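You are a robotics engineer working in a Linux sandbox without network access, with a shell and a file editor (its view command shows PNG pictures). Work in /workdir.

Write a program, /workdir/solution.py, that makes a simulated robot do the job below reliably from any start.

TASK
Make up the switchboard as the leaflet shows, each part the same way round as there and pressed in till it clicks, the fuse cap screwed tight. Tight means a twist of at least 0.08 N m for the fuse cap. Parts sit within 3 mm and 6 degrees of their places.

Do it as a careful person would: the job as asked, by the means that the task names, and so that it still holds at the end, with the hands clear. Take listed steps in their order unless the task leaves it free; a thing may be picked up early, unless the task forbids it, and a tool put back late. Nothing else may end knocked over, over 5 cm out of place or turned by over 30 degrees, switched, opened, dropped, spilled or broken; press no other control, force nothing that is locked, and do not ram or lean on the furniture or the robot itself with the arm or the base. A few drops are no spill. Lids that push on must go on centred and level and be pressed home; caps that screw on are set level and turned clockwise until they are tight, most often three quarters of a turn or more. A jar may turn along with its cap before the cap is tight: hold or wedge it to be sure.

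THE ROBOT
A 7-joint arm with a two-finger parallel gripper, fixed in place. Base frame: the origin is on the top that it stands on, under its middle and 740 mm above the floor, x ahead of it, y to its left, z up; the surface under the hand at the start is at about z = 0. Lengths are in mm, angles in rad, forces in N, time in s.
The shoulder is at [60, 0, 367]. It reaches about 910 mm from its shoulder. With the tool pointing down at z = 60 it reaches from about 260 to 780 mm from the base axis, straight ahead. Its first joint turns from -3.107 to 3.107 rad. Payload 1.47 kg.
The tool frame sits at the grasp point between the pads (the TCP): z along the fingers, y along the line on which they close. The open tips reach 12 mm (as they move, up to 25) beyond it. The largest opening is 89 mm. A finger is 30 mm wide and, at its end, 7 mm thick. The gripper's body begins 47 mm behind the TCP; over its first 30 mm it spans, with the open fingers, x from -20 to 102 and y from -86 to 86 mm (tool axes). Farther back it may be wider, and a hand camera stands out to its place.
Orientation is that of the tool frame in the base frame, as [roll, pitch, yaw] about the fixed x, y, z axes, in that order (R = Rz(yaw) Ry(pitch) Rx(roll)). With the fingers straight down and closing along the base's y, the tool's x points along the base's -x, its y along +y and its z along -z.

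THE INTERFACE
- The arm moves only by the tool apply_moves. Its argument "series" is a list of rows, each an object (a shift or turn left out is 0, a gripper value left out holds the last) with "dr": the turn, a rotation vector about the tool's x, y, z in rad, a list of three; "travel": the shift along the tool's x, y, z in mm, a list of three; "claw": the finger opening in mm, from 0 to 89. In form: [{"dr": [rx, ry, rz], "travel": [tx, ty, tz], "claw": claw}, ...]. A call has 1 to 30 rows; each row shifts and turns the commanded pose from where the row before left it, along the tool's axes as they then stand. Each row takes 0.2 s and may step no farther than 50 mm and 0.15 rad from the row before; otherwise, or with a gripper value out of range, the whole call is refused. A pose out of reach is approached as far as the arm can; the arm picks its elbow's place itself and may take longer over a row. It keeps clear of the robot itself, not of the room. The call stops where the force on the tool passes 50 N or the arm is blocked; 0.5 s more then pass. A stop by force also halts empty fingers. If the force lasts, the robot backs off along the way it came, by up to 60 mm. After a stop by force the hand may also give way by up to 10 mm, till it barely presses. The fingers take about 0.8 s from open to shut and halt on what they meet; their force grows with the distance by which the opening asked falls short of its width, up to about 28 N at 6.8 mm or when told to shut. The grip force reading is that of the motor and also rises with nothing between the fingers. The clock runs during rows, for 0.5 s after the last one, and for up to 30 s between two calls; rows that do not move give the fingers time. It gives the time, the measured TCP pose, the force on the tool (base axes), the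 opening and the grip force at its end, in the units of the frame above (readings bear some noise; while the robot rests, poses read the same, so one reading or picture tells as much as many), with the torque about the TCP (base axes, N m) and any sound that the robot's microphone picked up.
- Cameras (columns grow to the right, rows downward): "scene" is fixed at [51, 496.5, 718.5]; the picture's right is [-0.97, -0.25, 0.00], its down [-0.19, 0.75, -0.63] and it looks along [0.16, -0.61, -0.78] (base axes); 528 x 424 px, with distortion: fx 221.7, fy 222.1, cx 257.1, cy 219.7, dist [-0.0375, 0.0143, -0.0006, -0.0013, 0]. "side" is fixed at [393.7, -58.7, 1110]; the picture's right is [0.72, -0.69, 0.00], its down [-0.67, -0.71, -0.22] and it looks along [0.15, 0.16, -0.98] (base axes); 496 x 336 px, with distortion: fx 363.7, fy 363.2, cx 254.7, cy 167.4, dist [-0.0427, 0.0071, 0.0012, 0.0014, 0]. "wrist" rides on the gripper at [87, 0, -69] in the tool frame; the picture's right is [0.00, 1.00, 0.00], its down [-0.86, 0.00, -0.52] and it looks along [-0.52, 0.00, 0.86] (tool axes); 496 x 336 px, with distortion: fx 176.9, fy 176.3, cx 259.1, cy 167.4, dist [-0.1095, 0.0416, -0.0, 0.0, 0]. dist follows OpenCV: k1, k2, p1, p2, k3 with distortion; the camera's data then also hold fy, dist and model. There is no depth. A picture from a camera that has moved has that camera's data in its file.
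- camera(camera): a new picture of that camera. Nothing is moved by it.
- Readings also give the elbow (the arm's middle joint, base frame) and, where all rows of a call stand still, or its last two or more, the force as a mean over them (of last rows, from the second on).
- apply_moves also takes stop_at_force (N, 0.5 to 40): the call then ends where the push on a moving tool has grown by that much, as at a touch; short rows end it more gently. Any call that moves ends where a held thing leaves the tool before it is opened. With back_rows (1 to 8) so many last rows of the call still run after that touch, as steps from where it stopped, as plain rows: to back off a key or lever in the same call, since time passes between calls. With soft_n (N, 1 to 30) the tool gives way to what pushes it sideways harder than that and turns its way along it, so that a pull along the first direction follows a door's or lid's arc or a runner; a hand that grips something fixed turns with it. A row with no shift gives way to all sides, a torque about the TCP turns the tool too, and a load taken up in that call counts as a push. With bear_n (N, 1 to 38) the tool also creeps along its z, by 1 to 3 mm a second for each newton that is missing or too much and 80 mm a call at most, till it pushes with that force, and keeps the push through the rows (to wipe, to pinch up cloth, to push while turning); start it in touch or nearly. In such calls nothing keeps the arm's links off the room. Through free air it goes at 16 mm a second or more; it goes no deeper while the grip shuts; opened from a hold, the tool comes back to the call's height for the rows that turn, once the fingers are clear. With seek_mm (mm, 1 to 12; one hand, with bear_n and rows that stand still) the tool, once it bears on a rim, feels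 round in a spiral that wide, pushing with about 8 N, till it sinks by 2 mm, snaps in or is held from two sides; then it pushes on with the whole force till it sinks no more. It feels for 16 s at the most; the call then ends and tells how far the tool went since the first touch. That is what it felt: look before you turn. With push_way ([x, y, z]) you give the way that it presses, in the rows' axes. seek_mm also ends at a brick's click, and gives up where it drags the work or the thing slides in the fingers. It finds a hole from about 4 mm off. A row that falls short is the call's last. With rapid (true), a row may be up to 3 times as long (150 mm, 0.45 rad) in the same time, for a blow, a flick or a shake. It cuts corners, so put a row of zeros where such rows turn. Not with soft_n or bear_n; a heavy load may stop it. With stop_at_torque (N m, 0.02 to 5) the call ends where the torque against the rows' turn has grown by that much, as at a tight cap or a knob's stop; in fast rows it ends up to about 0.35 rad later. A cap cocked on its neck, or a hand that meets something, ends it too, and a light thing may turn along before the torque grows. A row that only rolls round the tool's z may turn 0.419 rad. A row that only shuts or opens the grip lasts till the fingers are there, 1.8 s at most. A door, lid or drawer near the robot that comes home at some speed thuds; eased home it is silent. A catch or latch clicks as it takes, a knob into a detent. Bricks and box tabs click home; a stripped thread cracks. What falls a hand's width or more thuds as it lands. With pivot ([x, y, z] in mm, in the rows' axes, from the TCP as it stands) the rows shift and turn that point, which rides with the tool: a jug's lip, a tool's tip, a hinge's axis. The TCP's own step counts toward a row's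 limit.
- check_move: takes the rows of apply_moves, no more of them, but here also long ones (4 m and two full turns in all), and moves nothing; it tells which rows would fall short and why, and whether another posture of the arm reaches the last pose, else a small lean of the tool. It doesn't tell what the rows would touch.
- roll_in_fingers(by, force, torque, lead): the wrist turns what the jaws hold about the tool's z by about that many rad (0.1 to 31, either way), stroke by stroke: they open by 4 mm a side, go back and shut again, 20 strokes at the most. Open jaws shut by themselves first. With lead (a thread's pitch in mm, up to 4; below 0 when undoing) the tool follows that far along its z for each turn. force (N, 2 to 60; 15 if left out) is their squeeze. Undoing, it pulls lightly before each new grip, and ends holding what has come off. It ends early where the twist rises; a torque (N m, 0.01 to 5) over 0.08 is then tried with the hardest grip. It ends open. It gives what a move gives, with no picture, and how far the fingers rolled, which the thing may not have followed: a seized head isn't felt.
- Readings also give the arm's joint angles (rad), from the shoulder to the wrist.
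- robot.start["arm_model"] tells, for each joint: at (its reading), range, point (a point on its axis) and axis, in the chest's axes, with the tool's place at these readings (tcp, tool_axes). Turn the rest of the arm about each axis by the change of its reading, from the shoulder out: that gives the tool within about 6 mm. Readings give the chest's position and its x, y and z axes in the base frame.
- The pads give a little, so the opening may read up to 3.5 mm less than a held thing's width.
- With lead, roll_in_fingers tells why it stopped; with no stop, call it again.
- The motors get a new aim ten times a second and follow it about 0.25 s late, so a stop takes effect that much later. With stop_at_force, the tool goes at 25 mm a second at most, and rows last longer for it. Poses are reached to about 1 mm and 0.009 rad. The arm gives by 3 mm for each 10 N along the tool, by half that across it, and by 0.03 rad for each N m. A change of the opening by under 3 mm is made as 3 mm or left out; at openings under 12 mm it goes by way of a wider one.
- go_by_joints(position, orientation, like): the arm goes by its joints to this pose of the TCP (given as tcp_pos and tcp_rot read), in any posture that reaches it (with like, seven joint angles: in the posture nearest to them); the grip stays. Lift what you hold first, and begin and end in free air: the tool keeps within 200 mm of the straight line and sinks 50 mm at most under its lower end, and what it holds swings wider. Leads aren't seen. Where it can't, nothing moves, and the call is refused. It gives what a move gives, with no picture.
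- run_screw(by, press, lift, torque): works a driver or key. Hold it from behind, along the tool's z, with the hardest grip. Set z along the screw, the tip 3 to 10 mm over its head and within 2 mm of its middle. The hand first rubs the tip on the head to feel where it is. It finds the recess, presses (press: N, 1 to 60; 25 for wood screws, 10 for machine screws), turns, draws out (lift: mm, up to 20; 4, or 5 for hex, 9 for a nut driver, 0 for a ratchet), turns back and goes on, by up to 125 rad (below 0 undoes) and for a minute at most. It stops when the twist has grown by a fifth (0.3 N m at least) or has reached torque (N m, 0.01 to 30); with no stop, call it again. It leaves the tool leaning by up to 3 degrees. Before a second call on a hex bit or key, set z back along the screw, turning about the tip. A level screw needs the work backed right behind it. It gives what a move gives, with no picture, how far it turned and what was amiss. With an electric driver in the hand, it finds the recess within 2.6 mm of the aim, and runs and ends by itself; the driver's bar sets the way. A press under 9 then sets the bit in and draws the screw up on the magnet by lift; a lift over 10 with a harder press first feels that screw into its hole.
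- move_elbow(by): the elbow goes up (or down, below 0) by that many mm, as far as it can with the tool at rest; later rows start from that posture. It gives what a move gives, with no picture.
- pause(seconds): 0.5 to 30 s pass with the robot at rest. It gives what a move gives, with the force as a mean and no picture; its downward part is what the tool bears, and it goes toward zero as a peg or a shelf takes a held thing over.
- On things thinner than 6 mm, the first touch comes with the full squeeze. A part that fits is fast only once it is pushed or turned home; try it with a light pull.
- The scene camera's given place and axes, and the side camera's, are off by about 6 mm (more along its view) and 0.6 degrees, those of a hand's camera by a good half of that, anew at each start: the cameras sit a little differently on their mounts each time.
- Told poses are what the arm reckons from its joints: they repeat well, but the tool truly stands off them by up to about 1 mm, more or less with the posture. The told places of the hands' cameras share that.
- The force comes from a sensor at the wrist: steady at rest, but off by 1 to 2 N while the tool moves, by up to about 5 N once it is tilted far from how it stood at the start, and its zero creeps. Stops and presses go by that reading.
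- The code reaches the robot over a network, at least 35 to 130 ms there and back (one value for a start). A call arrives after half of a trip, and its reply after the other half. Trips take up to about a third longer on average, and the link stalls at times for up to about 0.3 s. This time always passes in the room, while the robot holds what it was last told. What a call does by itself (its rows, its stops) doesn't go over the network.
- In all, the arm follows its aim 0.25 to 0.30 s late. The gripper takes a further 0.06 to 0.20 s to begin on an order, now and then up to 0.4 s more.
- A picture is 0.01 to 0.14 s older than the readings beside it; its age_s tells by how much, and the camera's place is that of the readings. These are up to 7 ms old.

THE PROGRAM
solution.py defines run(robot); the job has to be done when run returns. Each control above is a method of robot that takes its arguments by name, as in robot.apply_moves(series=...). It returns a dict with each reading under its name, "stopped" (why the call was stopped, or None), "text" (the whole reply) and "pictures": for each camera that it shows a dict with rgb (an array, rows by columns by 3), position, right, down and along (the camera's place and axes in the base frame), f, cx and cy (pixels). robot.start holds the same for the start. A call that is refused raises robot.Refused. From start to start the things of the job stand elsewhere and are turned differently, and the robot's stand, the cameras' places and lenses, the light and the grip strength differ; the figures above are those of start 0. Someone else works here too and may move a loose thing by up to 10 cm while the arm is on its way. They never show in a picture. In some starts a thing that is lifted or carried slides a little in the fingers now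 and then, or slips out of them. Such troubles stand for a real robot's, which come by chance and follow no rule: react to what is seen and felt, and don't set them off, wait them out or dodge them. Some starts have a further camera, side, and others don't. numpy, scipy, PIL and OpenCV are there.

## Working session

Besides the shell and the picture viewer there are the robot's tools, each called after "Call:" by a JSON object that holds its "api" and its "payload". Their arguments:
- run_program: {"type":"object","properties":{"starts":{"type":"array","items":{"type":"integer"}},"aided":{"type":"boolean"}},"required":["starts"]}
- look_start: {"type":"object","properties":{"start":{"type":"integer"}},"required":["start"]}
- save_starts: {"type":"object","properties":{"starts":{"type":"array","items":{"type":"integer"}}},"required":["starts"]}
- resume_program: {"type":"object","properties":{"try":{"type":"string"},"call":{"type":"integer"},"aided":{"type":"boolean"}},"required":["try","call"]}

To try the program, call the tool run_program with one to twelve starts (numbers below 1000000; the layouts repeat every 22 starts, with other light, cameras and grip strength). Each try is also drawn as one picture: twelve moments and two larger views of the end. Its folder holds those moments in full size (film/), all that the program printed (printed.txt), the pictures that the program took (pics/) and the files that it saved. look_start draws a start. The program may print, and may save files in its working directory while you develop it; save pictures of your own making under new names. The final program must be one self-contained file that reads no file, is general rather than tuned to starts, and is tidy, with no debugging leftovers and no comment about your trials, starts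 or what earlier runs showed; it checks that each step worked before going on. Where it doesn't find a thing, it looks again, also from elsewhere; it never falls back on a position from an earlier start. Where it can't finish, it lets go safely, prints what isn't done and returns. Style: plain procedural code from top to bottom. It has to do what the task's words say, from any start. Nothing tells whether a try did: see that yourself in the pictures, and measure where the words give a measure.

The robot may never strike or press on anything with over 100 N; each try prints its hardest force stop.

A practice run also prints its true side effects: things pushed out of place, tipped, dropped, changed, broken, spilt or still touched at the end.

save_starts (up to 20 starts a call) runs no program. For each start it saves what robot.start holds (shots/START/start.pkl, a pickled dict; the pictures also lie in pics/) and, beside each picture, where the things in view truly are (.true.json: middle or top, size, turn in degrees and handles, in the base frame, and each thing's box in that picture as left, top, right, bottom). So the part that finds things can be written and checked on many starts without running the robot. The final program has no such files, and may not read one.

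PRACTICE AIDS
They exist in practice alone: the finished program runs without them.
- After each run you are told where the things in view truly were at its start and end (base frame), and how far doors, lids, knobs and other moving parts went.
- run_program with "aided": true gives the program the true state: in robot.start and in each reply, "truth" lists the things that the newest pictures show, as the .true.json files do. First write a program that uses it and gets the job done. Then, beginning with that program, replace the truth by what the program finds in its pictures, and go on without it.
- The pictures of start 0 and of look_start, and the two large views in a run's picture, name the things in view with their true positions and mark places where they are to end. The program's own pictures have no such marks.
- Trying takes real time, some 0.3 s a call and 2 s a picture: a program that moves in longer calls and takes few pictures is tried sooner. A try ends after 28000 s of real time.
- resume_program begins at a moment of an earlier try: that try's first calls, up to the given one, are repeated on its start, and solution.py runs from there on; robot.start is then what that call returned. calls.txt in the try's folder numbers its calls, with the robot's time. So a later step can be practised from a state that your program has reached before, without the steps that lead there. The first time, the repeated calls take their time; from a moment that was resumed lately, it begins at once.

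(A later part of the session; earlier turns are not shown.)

View /workdir/v/a.png

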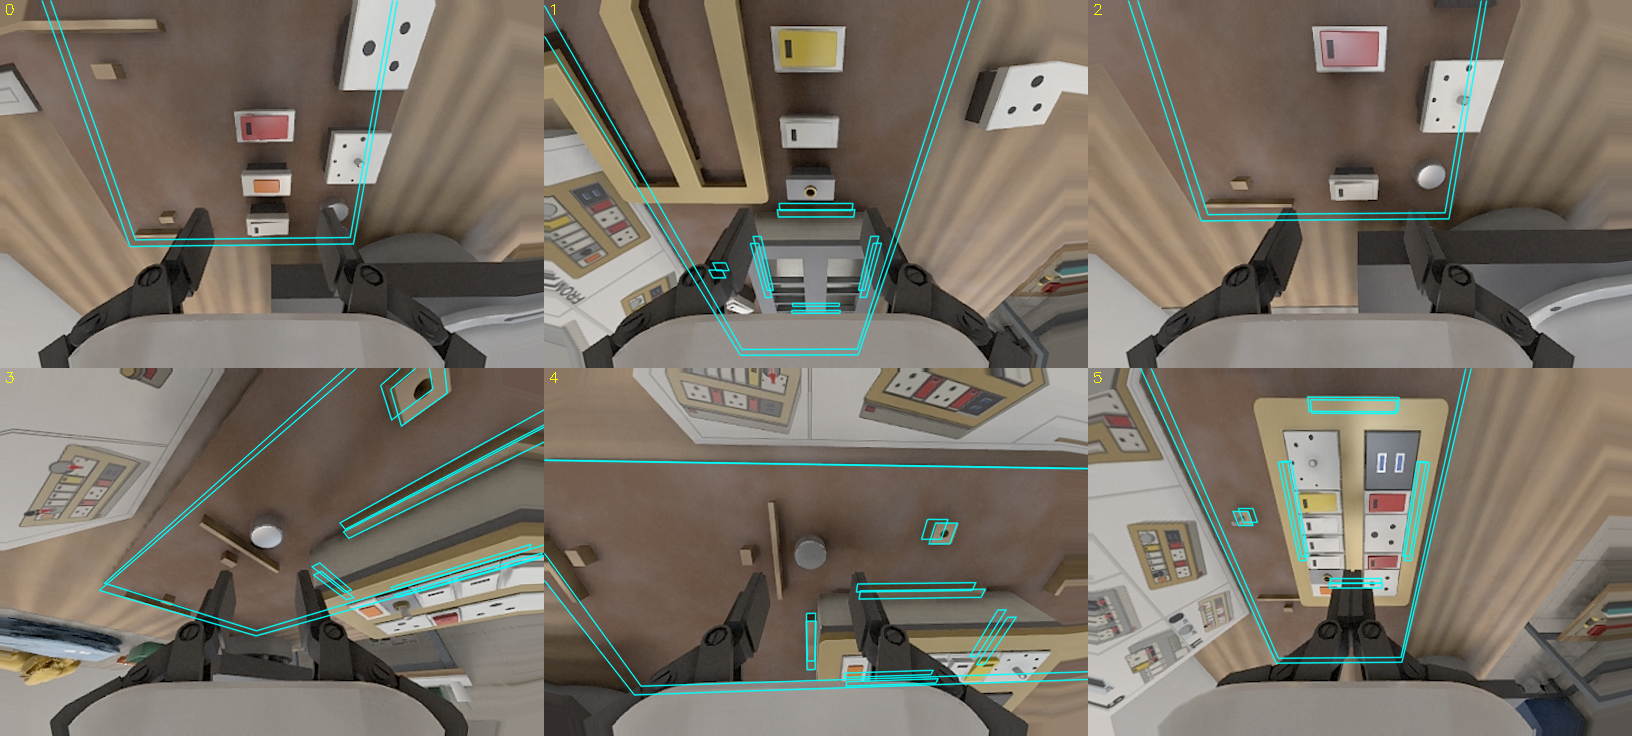

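```bash
cd /workdir; ls; ls dev; wc -l dev/p*.py; cat dev/p0_head.py dev/p1_models.py
```

```text
base.py
dev
exp.py
meas.py
pics
runs
shots
solution.py
start0
tl.py
up.py
v
build.py
cal.pkl
col.pkl
faces.py
fing.py
g1.py
gather.py
hooks.py
lib.py
p0_head.py
p1_models.py
p2_camera.py
p3_colour.py
p4_find.py
p5_room.py
p6_grips.py
p7_move.py
p8_look.py
p9_job.py
s1.py
s2.py
s3.py
s4.py
s5.py
s6.py
s7.py
s8.py
s9.py
t1.py
t2.py
t3.py
t4.py
t5.py
v1.py
v2.py
w1.py
world0.pkl
world1.pkl
world10.pkl
world11.pkl
world12.pkl
world13.pkl
world18.pkl
world20.pkl
world21.pkl
world3.pkl
world5.pkl
world6.pkl
world8.pkl
world9.pkl
   63 dev/p0_head.py
  197 dev/p1_models.py
  134 dev/p2_camera.py
  141 dev/p3_colour.py
  250 dev/p4_find.py
  113 dev/p5_room.py
  169 dev/p6_grips.py
  129 dev/p7_move.py
  176 dev/p8_look.py
  237 dev/p9_job.py
 1609 total
"""Makes up the switchboard with the wrist camera, the force sensor and the microphone.

The parts are found by fitting solid models to the pictures, gripped where the hand has room,
stood upright where need be, and pressed into their places in the leaflet's order.
Lengths are in mm, angles in rad and forces in N. A pose is a pair (position, rotation matrix).
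"""
import itertools

import cv2
import numpy as np
from scipy import ndimage, optimize
from scipy.spatial.transform import Rotation

UP = np.array([0., 0., 1.])
RANDOM = np.random.default_rng(1)


# ---------------------------------------------------------------- poses

def turn(vector):
    return cv2.Rodrigues(np.asarray(vector, float))[0]


def turn_of(matrix):
    return Rotation.from_matrix(matrix).as_rotvec()


def placed(x=0., y=0., z=0., yaw=0.):
    return np.array([x, y, z], float), turn(UP * yaw)


def down(yaw):
    """The tool pointing down, its camera on the side of the given direction."""
    return turn(UP * yaw) @ np.diag([1., -1., -1.])


def chain(outer, inner):
    return outer[0] + outer[1] @ inner[0], outer[1] @ inner[1]


def inverse(pose):
    return -pose[1].T @ pose[0], pose[1].T


def carry(pose, points):
    return np.asarray(points, float) @ pose[1].T + pose[0]


def shifted(pose, shift):
    return pose[0] + shift, pose[1]


def yaw_of(pose):
    return np.arctan2(pose[1][1, 0], pose[1][0, 0])


def tilt_of(pose):
    return np.arccos(np.clip(pose[1][2, 2], -1, 1))


def apart(a, b):
    return np.linalg.norm(a[0] - b[0]), np.linalg.norm(turn_of(a[1] @ b[1].T))


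# ---------------------------------------------------------------- what the things look like

# For each stuff: its shades on faces that look up, and on upright faces, in a neutral light.
DARK = [(10, 8, 6), (23, 19, 15), (38, 35, 31)]
COLOURS = {
    'white': ([(140, 136, 124), (214, 211, 198), (290, 285, 265)], [(45, 40, 32), (86, 79, 67), (160, 152, 135)]),
    'black': ([(25, 25, 24), (95, 95, 92)], DARK),
    'slate': ([(38, 38, 38), (61, 61, 62), (150, 150, 155)], DARK),
    'grey': ([(75, 75, 75), (150, 150, 150)], [(28, 26, 24), (75, 72, 68)]),
    'steel': ([(70, 70, 70), (132, 130, 124), (270, 265, 245)], [(30, 24, 20), (52, 42, 36), (130, 122, 108)]),
    'mark': ([(25, 22, 18), (130, 122, 110)], [(10, 8, 6), (70, 65, 58)]),
    'red': ([(130, 35, 32), (181, 50, 46), (230, 65, 60), (250, 190, 180)], [(45, 14, 12), (140, 40, 35)]),
    'orange': ([(190, 95, 35), (250, 135, 50), (260, 215, 170)], [(90, 42, 16), (200, 100, 38)]),
    'yellow': ([(165, 138, 45), (235, 198, 62), (255, 235, 150)], [(60, 48, 16), (175, 145, 46)]),
    'brass': ([(70, 60, 35), (124, 106, 58), (240, 205, 120), (255, 255, 230)], [(35, 28, 15), (90, 72, 40)]),
    'blue': ([(60, 80, 150), (36, 40, 66), (80, 78, 88)], [(14, 15, 25), (30, 38, 85)]),
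    'green': ([(60, 115, 62), (35, 52, 26), (95, 100, 62)], [(12, 18, 8), (32, 62, 26)]),
    'gold': ([(130, 104, 58), (166, 137, 80), (250, 220, 140)], [(45, 33, 15), (100, 78, 40)]),
    'cream': ([(110, 104, 90), (200, 193, 173), (255, 250, 230)], [(55, 50, 40), (170, 163, 143)]),
    'port': ([(60, 72, 135), (140, 155, 200)], [(25, 30, 60), (80, 90, 140)]),
    'glass': ([(85, 68, 52), (150, 135, 115)], [(85, 68, 52), (150, 135, 115)]),
    'mat': ([(48, 34, 26), (80, 58, 45), (120, 90, 74)], [(26, 18, 13), (48, 34, 26)]),
    'wood': ([(55, 43, 31), (104, 83, 61), (185, 142, 100)], [(32, 24, 17), (55, 43, 31)]),
}
STUFF = {name: 2 * k for k, name in enumerate(COLOURS)}


def block(colour, x, y, low, high, at=(0, 0)):
    """An upright prism, given by its half sizes."""
    return colour, np.array([(x, y), (-x, y), (-x, -y), (x, -y)], float) + at, low, high


def disc(colour, radius, low, high, at=(0, 0)):
    angles = np.linspace(0, 2 * np.pi, 20 if radius > 5 else 8, endpoint=False)
    return colour, radius * np.c_[np.cos(angles), np.sin(angles)] + at, low, high


def module(colour, half, *marks):
    return [block(colour, half, 22.5, 22, 31), block('black', half - 1.5, 20, 0, 22), *marks]


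def switch(colour):
    return module('white', 11.5, block(colour, 8.8, 17.6, 31, 34.8), block('mark', 4.5, 2, 34.8, 35.1, (0, 12)))


def bar(colour):
    return [block(colour, 30, 6, 0, 11), block('brass', 27, 4, 11, 17),
            *[disc('steel', 2.6, 17, 18, (x, 0)) for x in (-21, -10.5, 0, 10.5, 21)]]


def frame(colour, x, y, height, far, near, window):
    """A flat frame with a middle rib and two rows of windows, each row given by its crossbars."""
    rails = [block(colour, x, 34 - window, 0, height)]
    for side, bars in ((1, far), (-1, near)):
        rails.append(block(colour, x, (y - 34 - window) / 2, 0, height, (0, side * (y + 34 + window) / 2)))
        rails += [block(colour, (b - a) / 2, window, 0, height, ((a + b) / 2, side * 34)) for a, b in bars]
    return rails


def crossbars(*places):
    return [(-113, -92.5), (92.5, 113), *[(x - 1.5, x + 1.5) for x in places]]


SHAPES = {
    'neutral bar': bar('blue'),
    'earth bar': bar('green'),
    'lamp': module('white', 11.5, block('orange', 6.8, 11.8, 31, 34)),
    'fuse holder': module('grey', 11.5, disc('brass', 5.8, 31, 36), disc('mark', 3.5, 36, 36.1)),
    'light switch': switch('white'),
    'bell push': switch('yellow'),
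    'power switch': switch('red'),
    'fan regulator': module('white', 23.25, disc('steel', 3, 31, 40), *[
        disc('mark', 2 - k / 5, 31, 31.2, 19.2 * np.array([np.cos(k * np.pi / 4), np.sin(k * np.pi / 4)]))
        for k in range(5)]),
    'socket': module('white', 23.25, disc('mark', 4, 31, 31.2, (0, 11)),
                     *[disc('mark', 3, 31, 31.2, (x, -8.3)) for x in (-9.5, 9.5)]),
    'charger': module('slate', 23.25, *[piece for y in (-8, 8) for piece in (
        block('steel', 7.5, 3.7, 31, 31.5, (0, y)), block('port', 6, 2.2, 31.5, 31.7, (0, y)))]),
    'knob': [disc('steel', 14.8, 0, 14)],
    'fuse cap': [disc('black', 9.4, 0, 18)],
    'fuse': [disc('glass', 3, .1, 31.9), disc('steel', 3.2, 0, 7), disc('steel', 3.2, 25, 32)],
    'grid': frame('grey', 113, 75, 13, crossbars(-70.5, -47, -23.5, 0, 23.5, 47), crossbars(-47, -23.5, 23.5, 47), 20.8),
    'face plate': frame('gold', 115, 77, 8, *[[(-115, -94.5), (94.5, 115)]] * 2, 23.25),
    'box': [block('cream', 110, 72, 12, 15), *[block('cream', 113, 1.5, 12, 57, (0, y)) for y in (-73.5, 73.5)],
            *[block('cream', 1.5, 72, 12, 57, (x, 0)) for x in (-111.5, 111.5)],
            block('blue', 32, 8, 15, 15.2, (-50, 0)), block('green', 32, 8, 15, 15.2, (50, 0))],
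    'mat': [block('mat', 390, 160, 0, 12, (0, 45)), block('wood', 10, 10, 12, 24, (0, 150)),
            *[block('wood', 68, 5.5, 12, 24, (0, y)) for y in (-81.5, 81.5)],
            *[block('wood', 5.5, 45, 12, 24, (x, 0)) for x in (-119.5, 119.5)]],
    'leaflet': [block('white', 212, 4, 0, 315)],
    'stand': [block('black', 139, 173, 70, 102, (3, 37)), disc('black', 132, 0, 70), disc('white', 55, 102, 300, (60, 0))],
    'finger': [block('black', 15, 3.5, -20, 0, (0, 3.5)), block('black', 15, 5.5, -40, -20, (0, 5.5)),
               block('black', 15, 9.5, -52, -40, (0, 9.5)), block('black', 15, 18, -72, -52, (0, 18))],
    'palm': [block('grey', 22, 50, -77, -47), block('grey', 38, 58, -170, -77), block('grey', 42, 42, -295, -170),
             block('black', 12, 30, -127, -73, (-48, 0)), block('black', 27, 6, -140, -85, (63, 0)),
             block('black', 17, 16, -105, -60, (99, 0))],
    'table': [block('wood', 1500, 1500, -50, 0)],
}
ROUND = ('knob', 'fuse cap', 'fuse')
FRAMES = ('grid', 'face plate')
MODELS = {}


def corners_of(piece):
    _, outline, low, high = piece
    return np.vstack([np.c_[outline, np.full(len(outline), z)] for z in (low, high)])


def outward(outline):
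    along = np.roll(outline, -1, 0) - outline
    return np.c_[along[:, 1], -along[:, 0]] / np.linalg.norm(along, axis=1)[:, None]


def planes_of(piece):
    """The normals of a prism's faces, and how far out along them the faces lie."""
    if id(piece) not in MODELS:
        _, outline, low, high = piece
        sides = outward(outline)
        MODELS[id(piece)] = (np.vstack([np.c_[sides, np.zeros(len(sides))], -UP, UP]),
                             np.r_[(outline * sides).sum(1), -low, high], piece)
    return MODELS[id(piece)][:2]


def depth_in(piece, points):
    """How deep points lie in a prism; below 0 outside."""
    normals, offsets = planes_of(piece)
    return (offsets[:, None] - normals @ points.T).min(0)


def spread(length, gap):
    count = max(1, int(np.ceil(length / gap)))
    return (np.arange(count) + .5) / count


def surface(name, gap):
    """Points about gap apart on a shape's open surface: rows of position, normal, area, colour."""
    if (name, gap) not in MODELS:
        rows = []
        for piece in SHAPES[name]:
            colour, outline, low, high = piece
            code, least, size = STUFF[colour], outline.min(0), np.ptp(outline, axis=0)
            flat = np.array([[*(least + size * (u, v)), low] for u in spread(size[0], gap) for v in spread(size[1], gap)])
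            area = size.prod() / len(flat)
            for x, y, _ in flat[depth_in(piece, flat) >= 0]:
                rows += [(x, y, high, 0, 0, 1, area, code), (x, y, low, 0, 0, -1, area, code)]
            if high - low > 1:
                for a, b, normal in zip(outline, np.roll(outline, -1, 0), outward(outline)):
                    length = np.linalg.norm(b - a)
                    spots = list(itertools.product(spread(length, gap), spread(high - low, gap)))
                    rows += [(*(a + (b - a) * u), low + (high - low) * v, *normal, 0, length * (high - low) / len(spots), code)
                             for u, v in spots]
        rows = np.array(rows)
        covered = np.any([depth_in(piece, rows[:, :3] + .05 * rows[:, 3:6]) > 0 for piece in SHAPES[name]], axis=0)
        MODELS[name, gap] = rows[~covered].astype(np.float32)
    return MODELS[name, gap]


def rim(x, y, z, gap, at=(0, 0), sign=1):
    """Points along the outline of a level rectangle: rows of position and the way out of the solid."""
    _, outline, _, _ = block('', x, y, z, z, at)
    return np.array([(*(a + (b - a) * u), z, *(sign * normal), 0)
                     for a, b, normal in zip(outline, np.roll(outline, -1, 0), outward(outline))
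                     for u in .1 + .8 * spread(np.linalg.norm(b - a), gap)])



def edges_of(name):
    """The top edges by which the box or a frame is measured."""
    if name == 'box':
        return rim(113, 75, 57, 8)
    x, y, z, window = (113, 75, 13, (92.5, 20.8)) if name == 'grid' else (115, 77, 8, (94.5, 23.25))
    return np.vstack([rim(x, y, z, 8), *[rim(*window, z, 10, (0, row), -1) for row in (-34, 34)]])


def corners_in(name):
    return np.vstack([corners_of(piece) for piece in SHAPES[name]])


def same_turns(name):
    """The turns about its upright that make no difference to a part."""
    if name in ROUND:
        return np.arange(24) * np.pi / 12
    return (0, np.pi) if name in ('lamp', 'fuse holder', 'charger', 'neutral bar', 'earth bar') else (0,)


def centre_of(name):
    return UP * max(high for _, _, _, high in SHAPES[name][:2]) / 2


def fingertip(opening):
    """How far the tips reach beyond the TCP."""
    return np.sqrt(55 ** 2 - (opening - 17) ** 2 / 4) - 29.8


def fingers(tool, opening):
    return [('finger', chain(tool, placed(0, side * opening / 2, fingertip(opening), np.pi * (side < 0)))) for side in (1, -1)]
```

```bash
cd /workdir; cat dev/p2_camera.py dev/p3_colour.py
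```

```text
# ---------------------------------------------------------------- pictures

SIZE = (544, 368)
CAMERA = {'error': np.zeros(6)}


def view_from(picture, tool, opening):
    """A wrist picture without its lens distortion, and a mask of what the hand leaves free."""
    if 'map' not in CAMERA:
        lens = np.array([[picture['f'], 0, picture['cx']], [0, picture['fy'], picture['cy']], [0, 0, 1]])
        ideal = np.array([[picture['f'], 0, SIZE[0] / 2], [0, picture['f'], SIZE[1] / 2], [0, 0, 1]])
        CAMERA['map'] = cv2.initUndistortRectifyMap(lens, np.array(picture['dist'], float), None, ideal, SIZE, cv2.CV_32FC1)
        CAMERA['f'] = picture['f']
    u, v = CAMERA['map']
    rgb = np.asarray(picture['rgb'], np.float32)
    axes = Rotation.from_matrix(np.array([picture['right'], picture['down'], picture['along']]).T).as_matrix()
    view = {'rgb': cv2.remap(rgb, u, v, cv2.INTER_CUBIC, borderMode=cv2.BORDER_REPLICATE),
            'told': (np.array(picture['position'], float), axes), 'hand': fingers(tool, opening),
            'inside': (u > 1) & (v > 1) & (u < rgb.shape[1] - 2) & (v < 280)}
    view['free'] = view['inside'] & ~ndimage.binary_dilation(trace(eye_of(view), view['hand'])[1], iterations=6)
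    return view


def eye_of(view, error=None):
    """The camera's pose, corrected for how it sits on its mount."""
    error = CAMERA['error'] if error is None else error
    return chain(view['told'], (error[:3], turn(error[3:] / 100)))


def project(eye, points):
    local = (points - eye[0]) @ eye[1]
    return local[..., :2] * (CAMERA['f'] / np.maximum(local[..., 2:], 5)) + np.array(SIZE) / 2


def pixels(image, spots):
    """The nearest pixels; the picture's border stands for all that lies outside."""
    return image[np.clip(spots[..., 1] + .5, 0, SIZE[1] - 1).astype(int), np.clip(spots[..., 0] + .5, 0, SIZE[0] - 1).astype(int)]


def trace(eye, things, window=(0, 0, *SIZE), fine=1):
    """Draws (name, pose) pairs into a window of the picture.

    Gives each pixel's inverse depth and face number (0 for none), and each face's stuff and thing.
    """
    x, y = (((np.arange(window[k] * fine, window[k + 2] * fine, dtype=np.float32) + .5) / fine - .5 - SIZE[k] / 2) / CAMERA['f']
            for k in (0, 1))
    near, faces, stuffs, owners = np.zeros((len(y), len(x)), np.float32), np.zeros((len(y), len(x)), np.int32), [STUFF['wood']], [-1]
    for owner, (name, pose) in enumerate(things):
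        own = chain(inverse(pose), eye)
        for piece in SHAPES[name]:
            normals, offsets = planes_of(piece)
            gaps = offsets - normals @ own[0]
            corners = (corners_of(piece) - own[0]) @ own[1]
            spots = corners[:, :2] / np.maximum(corners[:, 2:], .01)
            cols, rows = (slice(*np.searchsorted(axis, (spots[:, k].min(), spots[:, k].max()))) for k, axis in enumerate((x, y)))
            front = gaps < 0
            if not front.any() or not near[rows, cols].size or corners[:, 2].max() < 0:
                continue
            a, b, c = (normals @ own[1] / (gaps[:, None] + 1e-9)).T.astype(np.float32)[..., None, None]
            meets = a * x[cols] + (b * y[rows, None] + c)
            first = meets[front].min(0)
            hit = (first > meets[~front].max(0)) & (first > near[rows, cols])
            near[rows, cols][hit] = first[hit]
            faces[rows, cols][hit] = len(stuffs) + meets[front][:, hit].argmin(0)
            stuffs += list(STUFF[piece[0]] + (normals[front] @ pose[1][2] < .5))
            owners += [owner] * front.sum()
    return near, faces, np.array(stuffs), np.array(owners)


def find_edges(view, eye, edges, reach, sign):
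    """Looks across each model edge for the strongest step; sign 1 wants the solid brighter, 0 takes any step."""
    spots = project(eye, edges[:, :3])
    along = project(eye, edges[:, :3] + edges[:, 6:9]) - spots
    along /= np.linalg.norm(along, axis=1)[:, None] + 1e-9
    across = np.c_[along[:, 1], -along[:, 0]]
    across *= np.sign((across * (project(eye, edges[:, :3] + edges[:, 3:6]) - spots)).sum(1))[:, None]
    steps = np.arange(-reach - 1.25, reach + 1.26, .25)
    line = spots[:, None] + across[:, None] * steps[:, None]
    profile = sum(cv2.remap(view['rgb'], (line + k * along[:, None]).astype(np.float32), None, cv2.INTER_CUBIC) for k in (-1, 0, 1)) / 3
    change = profile[:, :-6] - profile[:, 6:]
    strength = sign * change.sum(2) / 1.7 if sign else np.linalg.norm(change, axis=2)
    steps, rows = steps[3:-3], np.arange(len(edges))
    peaks = (strength[:, 1:-1] >= strength[:, :-2]) & (strength[:, 1:-1] >= strength[:, 2:])
    best = (peaks * strength[:, 1:-1] * np.exp(-.7 * (steps[1:-1] / reach) ** 2)).argmax(1) + 1
    before, peak, after = (strength[rows, best + k] for k in (-1, 0, 1))
    offset = steps[best] + .125 * np.clip((after - before) / (2 * peak - before - after + 1e-9), -2, 2)
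    return spots + across * offset[:, None], across, (peak > 7) & peaks[rows, best - 1] & pixels(view['free'], spots)


def fit_edges(views, things, reaches, play, calibrate=False):
    """Moves things, given as (edges, pose, sign), till their edges lie on those in the views.

    play tells how far each thing may shift and turn (in 0.01 rad) along and about its own axes.
    Returns the poses and the share of edge points that were found in their places.
    """
    edges = [np.c_[rows, np.cross(UP, rows[:, 3:6])] for rows, _, _ in things]
    spring = 1 / np.r_[np.tile(play, len(things)), [5, 5, 5, 1, 1, 1] if calibrate else []]
    state = np.zeros(len(spring))

    def unpack(state):
        poses = [chain(pose, (s[:3], turn(s[3:] / 100))) for (_, pose, _), s in zip(things, state.reshape(-1, 6))]
        return poses, [eye_of(view, CAMERA['error'] + (state[-6:] if calibrate else 0)) for view in views]

    def misses(state, found):
        poses, eyes = unpack(state)
        return np.concatenate([((project(eyes[v], carry(poses[t], points)) - spots) * across).sum(1)
                               for v, t, points, spots, across in found])

    for reach in reaches:
        poses, eyes = unpack(state)
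        found, sought = [], 0
        for (v, view), (t, pose) in itertools.product(enumerate(views), enumerate(poses)):
            rows = np.c_[carry(pose, edges[t][:, :3]), edges[t][:, 3:6] @ pose[1].T, edges[t][:, 6:] @ pose[1].T]
            sight = eyes[v][0] - rows[:, :3]
            clear = (sight @ pose[1][:, 2] > .55 * np.linalg.norm(sight, axis=1)) & pixels(view['free'], project(eyes[v], rows[:, :3]))
            clear &= ((sight * rows[:, 3:6]).sum(1) < 0) | (things[t][2] <= 0)
            if clear.any():
                spots, across, good = find_edges(view, eyes[v], rows[clear], reach, things[t][2])
                found.append((v, t, edges[t][clear][good, :3], spots[good], across[good]))
                sought += clear.sum()
        if sum(len(points) for _, _, points, _, _ in found) < 8:
            return poses, 0.
        for _ in range(3):
            miss = misses(state, found)
            slopes = np.array([(misses(state + .01 * unit, found) - miss) / .01 for unit in np.eye(len(state))])
            weighted = slopes / (1 + (4 * miss / reach) ** 2)
            state -= np.linalg.solve(weighted @ slopes.T + np.diag(spring ** 2), weighted @ miss + spring ** 2 * state)
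    share = (abs(misses(state, found)) < .7).sum() / sought
    poses, _ = unpack(state)
    if calibrate:
        CAMERA['error'] = CAMERA['error'] + state[-6:]
    return poses, share


# ---------------------------------------------------------------- matching by colour

BINS = 48


def learn_colours(gain):
    """Tabulates how well each pixel colour suits each stuff, for a camera with these gains."""
    axis = (np.arange(BINS, dtype=np.float32) + .5) * 16 / BINS
    cube = np.array(np.meshgrid(axis, axis, axis, indexing='ij')).reshape(3, -1)
    slack, table = (.2 + .016 * cube.mean(0)) ** 2, []
    for name, both in COLOURS.items():
        for shades in map(np.array, both):
            grey, squares = shades.mean(1)[:, None], []
            for vividness in (.87, 1, 1.13) if name in ('mat', 'wood') else (.55, .7, .85, 1, 1.12, 1.24):
                line = np.sqrt(np.clip((grey + vividness * (shades - grey)) * gain, 0, 255)).astype(np.float32)
                for a, b in zip(line, line[1:]):
                    off, way = cube - a[:, None], b - a
                    share = np.clip(way @ off / (way @ way + 1e-6), 0, 1)
                    squares.append(((off - way[:, None] * share) ** 2).sum(0))
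            length = np.linalg.norm(np.diff(np.sqrt(shades), axis=0), axis=1).sum()
            table.append(-2.5 * np.log1p(np.min(squares, axis=0) / slack / 3) - .5 * np.log(length + 1))
    CAMERA['suits'], CAMERA['gain'] = np.array(table, np.float32), gain


def colour_codes(view):
    level = (np.sqrt(np.clip(view['rgb'], 0, 255)) * BINS / 16).astype(np.int32)
    return (level[..., 0] * BINS + level[..., 1]) * BINS + level[..., 2]


def explain(view, known):
    """Notes for each pixel how well the known things or the bare table explain it, and how far it sees."""
    suits, code = CAMERA['suits'], colour_codes(view)
    near, faces, stuffs, owners = trace(eye_of(view), known + view['hand'])
    names = np.array([name for name, _ in known + view['hand']] + ['table'])[owners]
    usual = np.maximum(suits[[STUFF['mat'], STUFF['wood']]].max(0), suits[[STUFF['mat'] + 1, STUFF['wood'] + 1]].max(0) - 1)[code]
    for stuff in set(stuffs) - {STUFF[name] + k for name in ('mat', 'wood') for k in (0, 1)}:
        there = cv2.dilate(np.uint8(stuffs == stuff)[faces], np.ones((5, 5))) > 0
        usual[there] = np.maximum(usual[there], suits[stuff, code[there]])
    blind = cv2.dilate(np.uint8(np.isin(names, ('leaflet', 'stand')))[faces], np.ones((7, 7))) > 0
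    usual[blind] = suits.max(0)[code[blind]]
    view.update(code=code, usual=usual, range=view['inside'] * (5 + 1 / np.maximum(cv2.dilate(near, np.ones((3, 3))), 1e-4)))


def lookup(view, points):
    """The pixels at which points show, as flat indices, and whether they are in sight."""
    eye = eye_of(view)
    local = (points - eye[0].astype(np.float32)) @ eye[1].astype(np.float32)
    scale = np.float32(CAMERA['f']) / np.maximum(local[..., 2], 5)
    u, v = (np.clip(local[..., k] * scale + (SIZE[k] / 2 + .5), 0, SIZE[k] - 1).astype(np.int32) for k in (0, 1))
    index = v * SIZE[0] + u
    return index, (local[..., 2] > 5) & (local[..., 2] < view['range'].take(index))


def likeness(model, positions, rotations, views):
    """For many poses of a model: by how much it explains the views better than what is known, in mm2."""
    rotations = rotations.transpose(0, 2, 1).astype(np.float32)
    points, normals = model[:, :3] @ rotations + positions[:, None].astype(np.float32), model[:, 3:6] @ rotations
    rows = (model[:, 7].astype(np.int32) + (normals[..., 2] < .5)) * BINS ** 3
    total = 0
    for view in views:
        sight = eye_of(view)[0].astype(np.float32) - points
        facing = np.einsum('ijk,ijk->ij', sight, normals).clip(0) / np.sqrt(np.einsum('ijk,ijk->ij', sight, sight))
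        index, seen = lookup(view, points)
        gain = CAMERA['suits'].take(rows + view['code'].take(index)) - view['usual'].take(index)
        total = total + (gain.clip(-2.5, 2.5) * facing * seen) @ model[:, 6]
    return total / len(views)


def climb(score, state, spread_by, rounds, count=100):
    """Cross-entropy search for the state with the highest score."""
    state, spread_by = np.array(state, float), np.array(spread_by, float)
    for _ in range(rounds):
        tries = state + RANDOM.normal(size=(count, len(state))) * spread_by
        tries[0] = state
        best = tries[np.argsort(-score(tries))[:count // 8]]
        state, spread_by = best.mean(0), .7 * best.std(0) + .3 * spread_by
    return score(state[None])[0], state


# ---------------------------------------------------------------- matching by drawing

def blur(image, width):
    return cv2.GaussianBlur(image, (0, 0), width).reshape(image.shape)


def compare(view, name, pose):
    """Draws a part, each face in the shade that suits the view best.

    Returns the fine detail of the picture there, what the drawing leaves of it, and how the drawing changes with the pose.
    """
    eye, fine = eye_of(view), 3
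    spots = project(eye, carry(pose, corners_in(name)))
    left, top, right, bottom = window = np.r_[spots.min(0) - 5, spots.max(0) + 6].clip(0, SIZE * 2).astype(int)
    if min(right - left, bottom - top) < 8:
        return np.zeros(0), np.zeros(0), np.zeros((6, 0))
    near, faces, stuffs, _ = trace(eye, [(name, pose)], window, fine)
    picture, (v, u) = view['rgb'][top:bottom, left:right], np.mgrid[top:bottom, left:right]
    cells = np.arange(u.size).reshape(u.shape).repeat(fine, 0).repeat(fine, 1)
    cover = np.bincount((cells * len(stuffs) + faces).ravel(), minlength=u.size * len(stuffs))
    cover = blur(np.float32(cover / fine ** 2).reshape(*u.shape, -1), .62)
    depth = 1 / np.maximum(cv2.dilate(near, np.ones((13, 13)))[1::fine, 1::fine], 1e-4)
    bare = np.float32(cover[..., :1] > .97)
    behind = blur(picture * bare, 1.2) / (blur(bare, 1.2) + 1e-9)
    used = (bare[..., 0] == 0) & (depth < view['range'][top:bottom, left:right].clip(0, 2000))
    shares, rest = cover[used][:, 1:], (picture - cover[..., :1] * behind)[used]
    nominal = np.array([np.mean(shades[:3], 0) for shades in itertools.chain(*COLOURS.values())])[stuffs[1:]] * CAMERA['gain']
    shades = np.linalg.solve(shares.T @ shares + .2 * np.eye(len(nominal)), shares.T @ rest + .2 * nominal)
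    drawing = np.float32(cover[..., :1] * behind + cover[..., 1:] @ shades)
    x, y = (u - SIZE[0] / 2) / CAMERA['f'], (v - SIZE[1] / 2) / CAMERA['f']
    arm = np.dstack([x, y, 1 + 0 * x]) * depth[..., None] @ eye[1].T + eye[0] - carry(pose, centre_of(name))
    arm *= used[..., None]
    slope_v, slope_u = (np.gradient(drawing, axis=k) - cover[..., :1] * np.gradient(behind, axis=k) for k in (0, 1))
    pull = np.stack([slope_u, slope_v, -slope_u * x[..., None] - slope_v * y[..., None]], -1) @ eye[1].T
    pull *= (-CAMERA['f'] / depth)[..., None, None]
    slopes = np.concatenate([pull, np.cross(arm[:, :, None], pull) / 20], -1).reshape(*u.shape, 18)
    stack, mask = np.float32(np.dstack([picture, picture - drawing, slopes])), np.float32(used[..., None])
    detail = (stack - blur(stack * mask, 2.5) / (blur(mask, 2.5) + 1e-9))[used]
    return detail[:, :3].ravel(), detail[:, 3:6].ravel(), detail[:, 6:].reshape(-1, 6).T


def align(views, name, pose, play, axes=np.eye(3), rounds=7):
    """Moves a part till its drawing matches the views. Returns the pose and the share of detail that it explains.

    play tells how far it may shift and turn (in 0.05 rad) along and about the axes.
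    """
    frame_of = np.kron(np.eye(2), axes)
    springs, moved, centre = frame_of @ np.diag(1 / np.square(play)) @ frame_of.T, np.zeros(6), centre_of(name)
    for _ in range(rounds):
        detail, miss, slopes = (np.concatenate(parts, -1) for parts in zip(*[compare(view, name, pose) for view in views]))
        if len(miss) < 90:
            return pose, 0.
        scale = 4 + 2 * np.median(abs(miss))
        weighted = slopes / (scale ** 2 + miss ** 2 / 4) / 10
        step = np.linalg.solve(weighted @ slopes.T + springs, weighted @ miss - springs @ moved)
        step *= min(1.2, 1.5 / abs(step).max())
        rotation = turn(step[3:] / 20) @ pose[1]
        pose, moved = (carry(pose, centre) + step[:3] - rotation @ centre, rotation), moved + step
        if abs(step).max() < .04:
            break
    return pose, 1 - (abs(miss) ** 1.5).sum() / (abs(detail) ** 1.5).sum()
```

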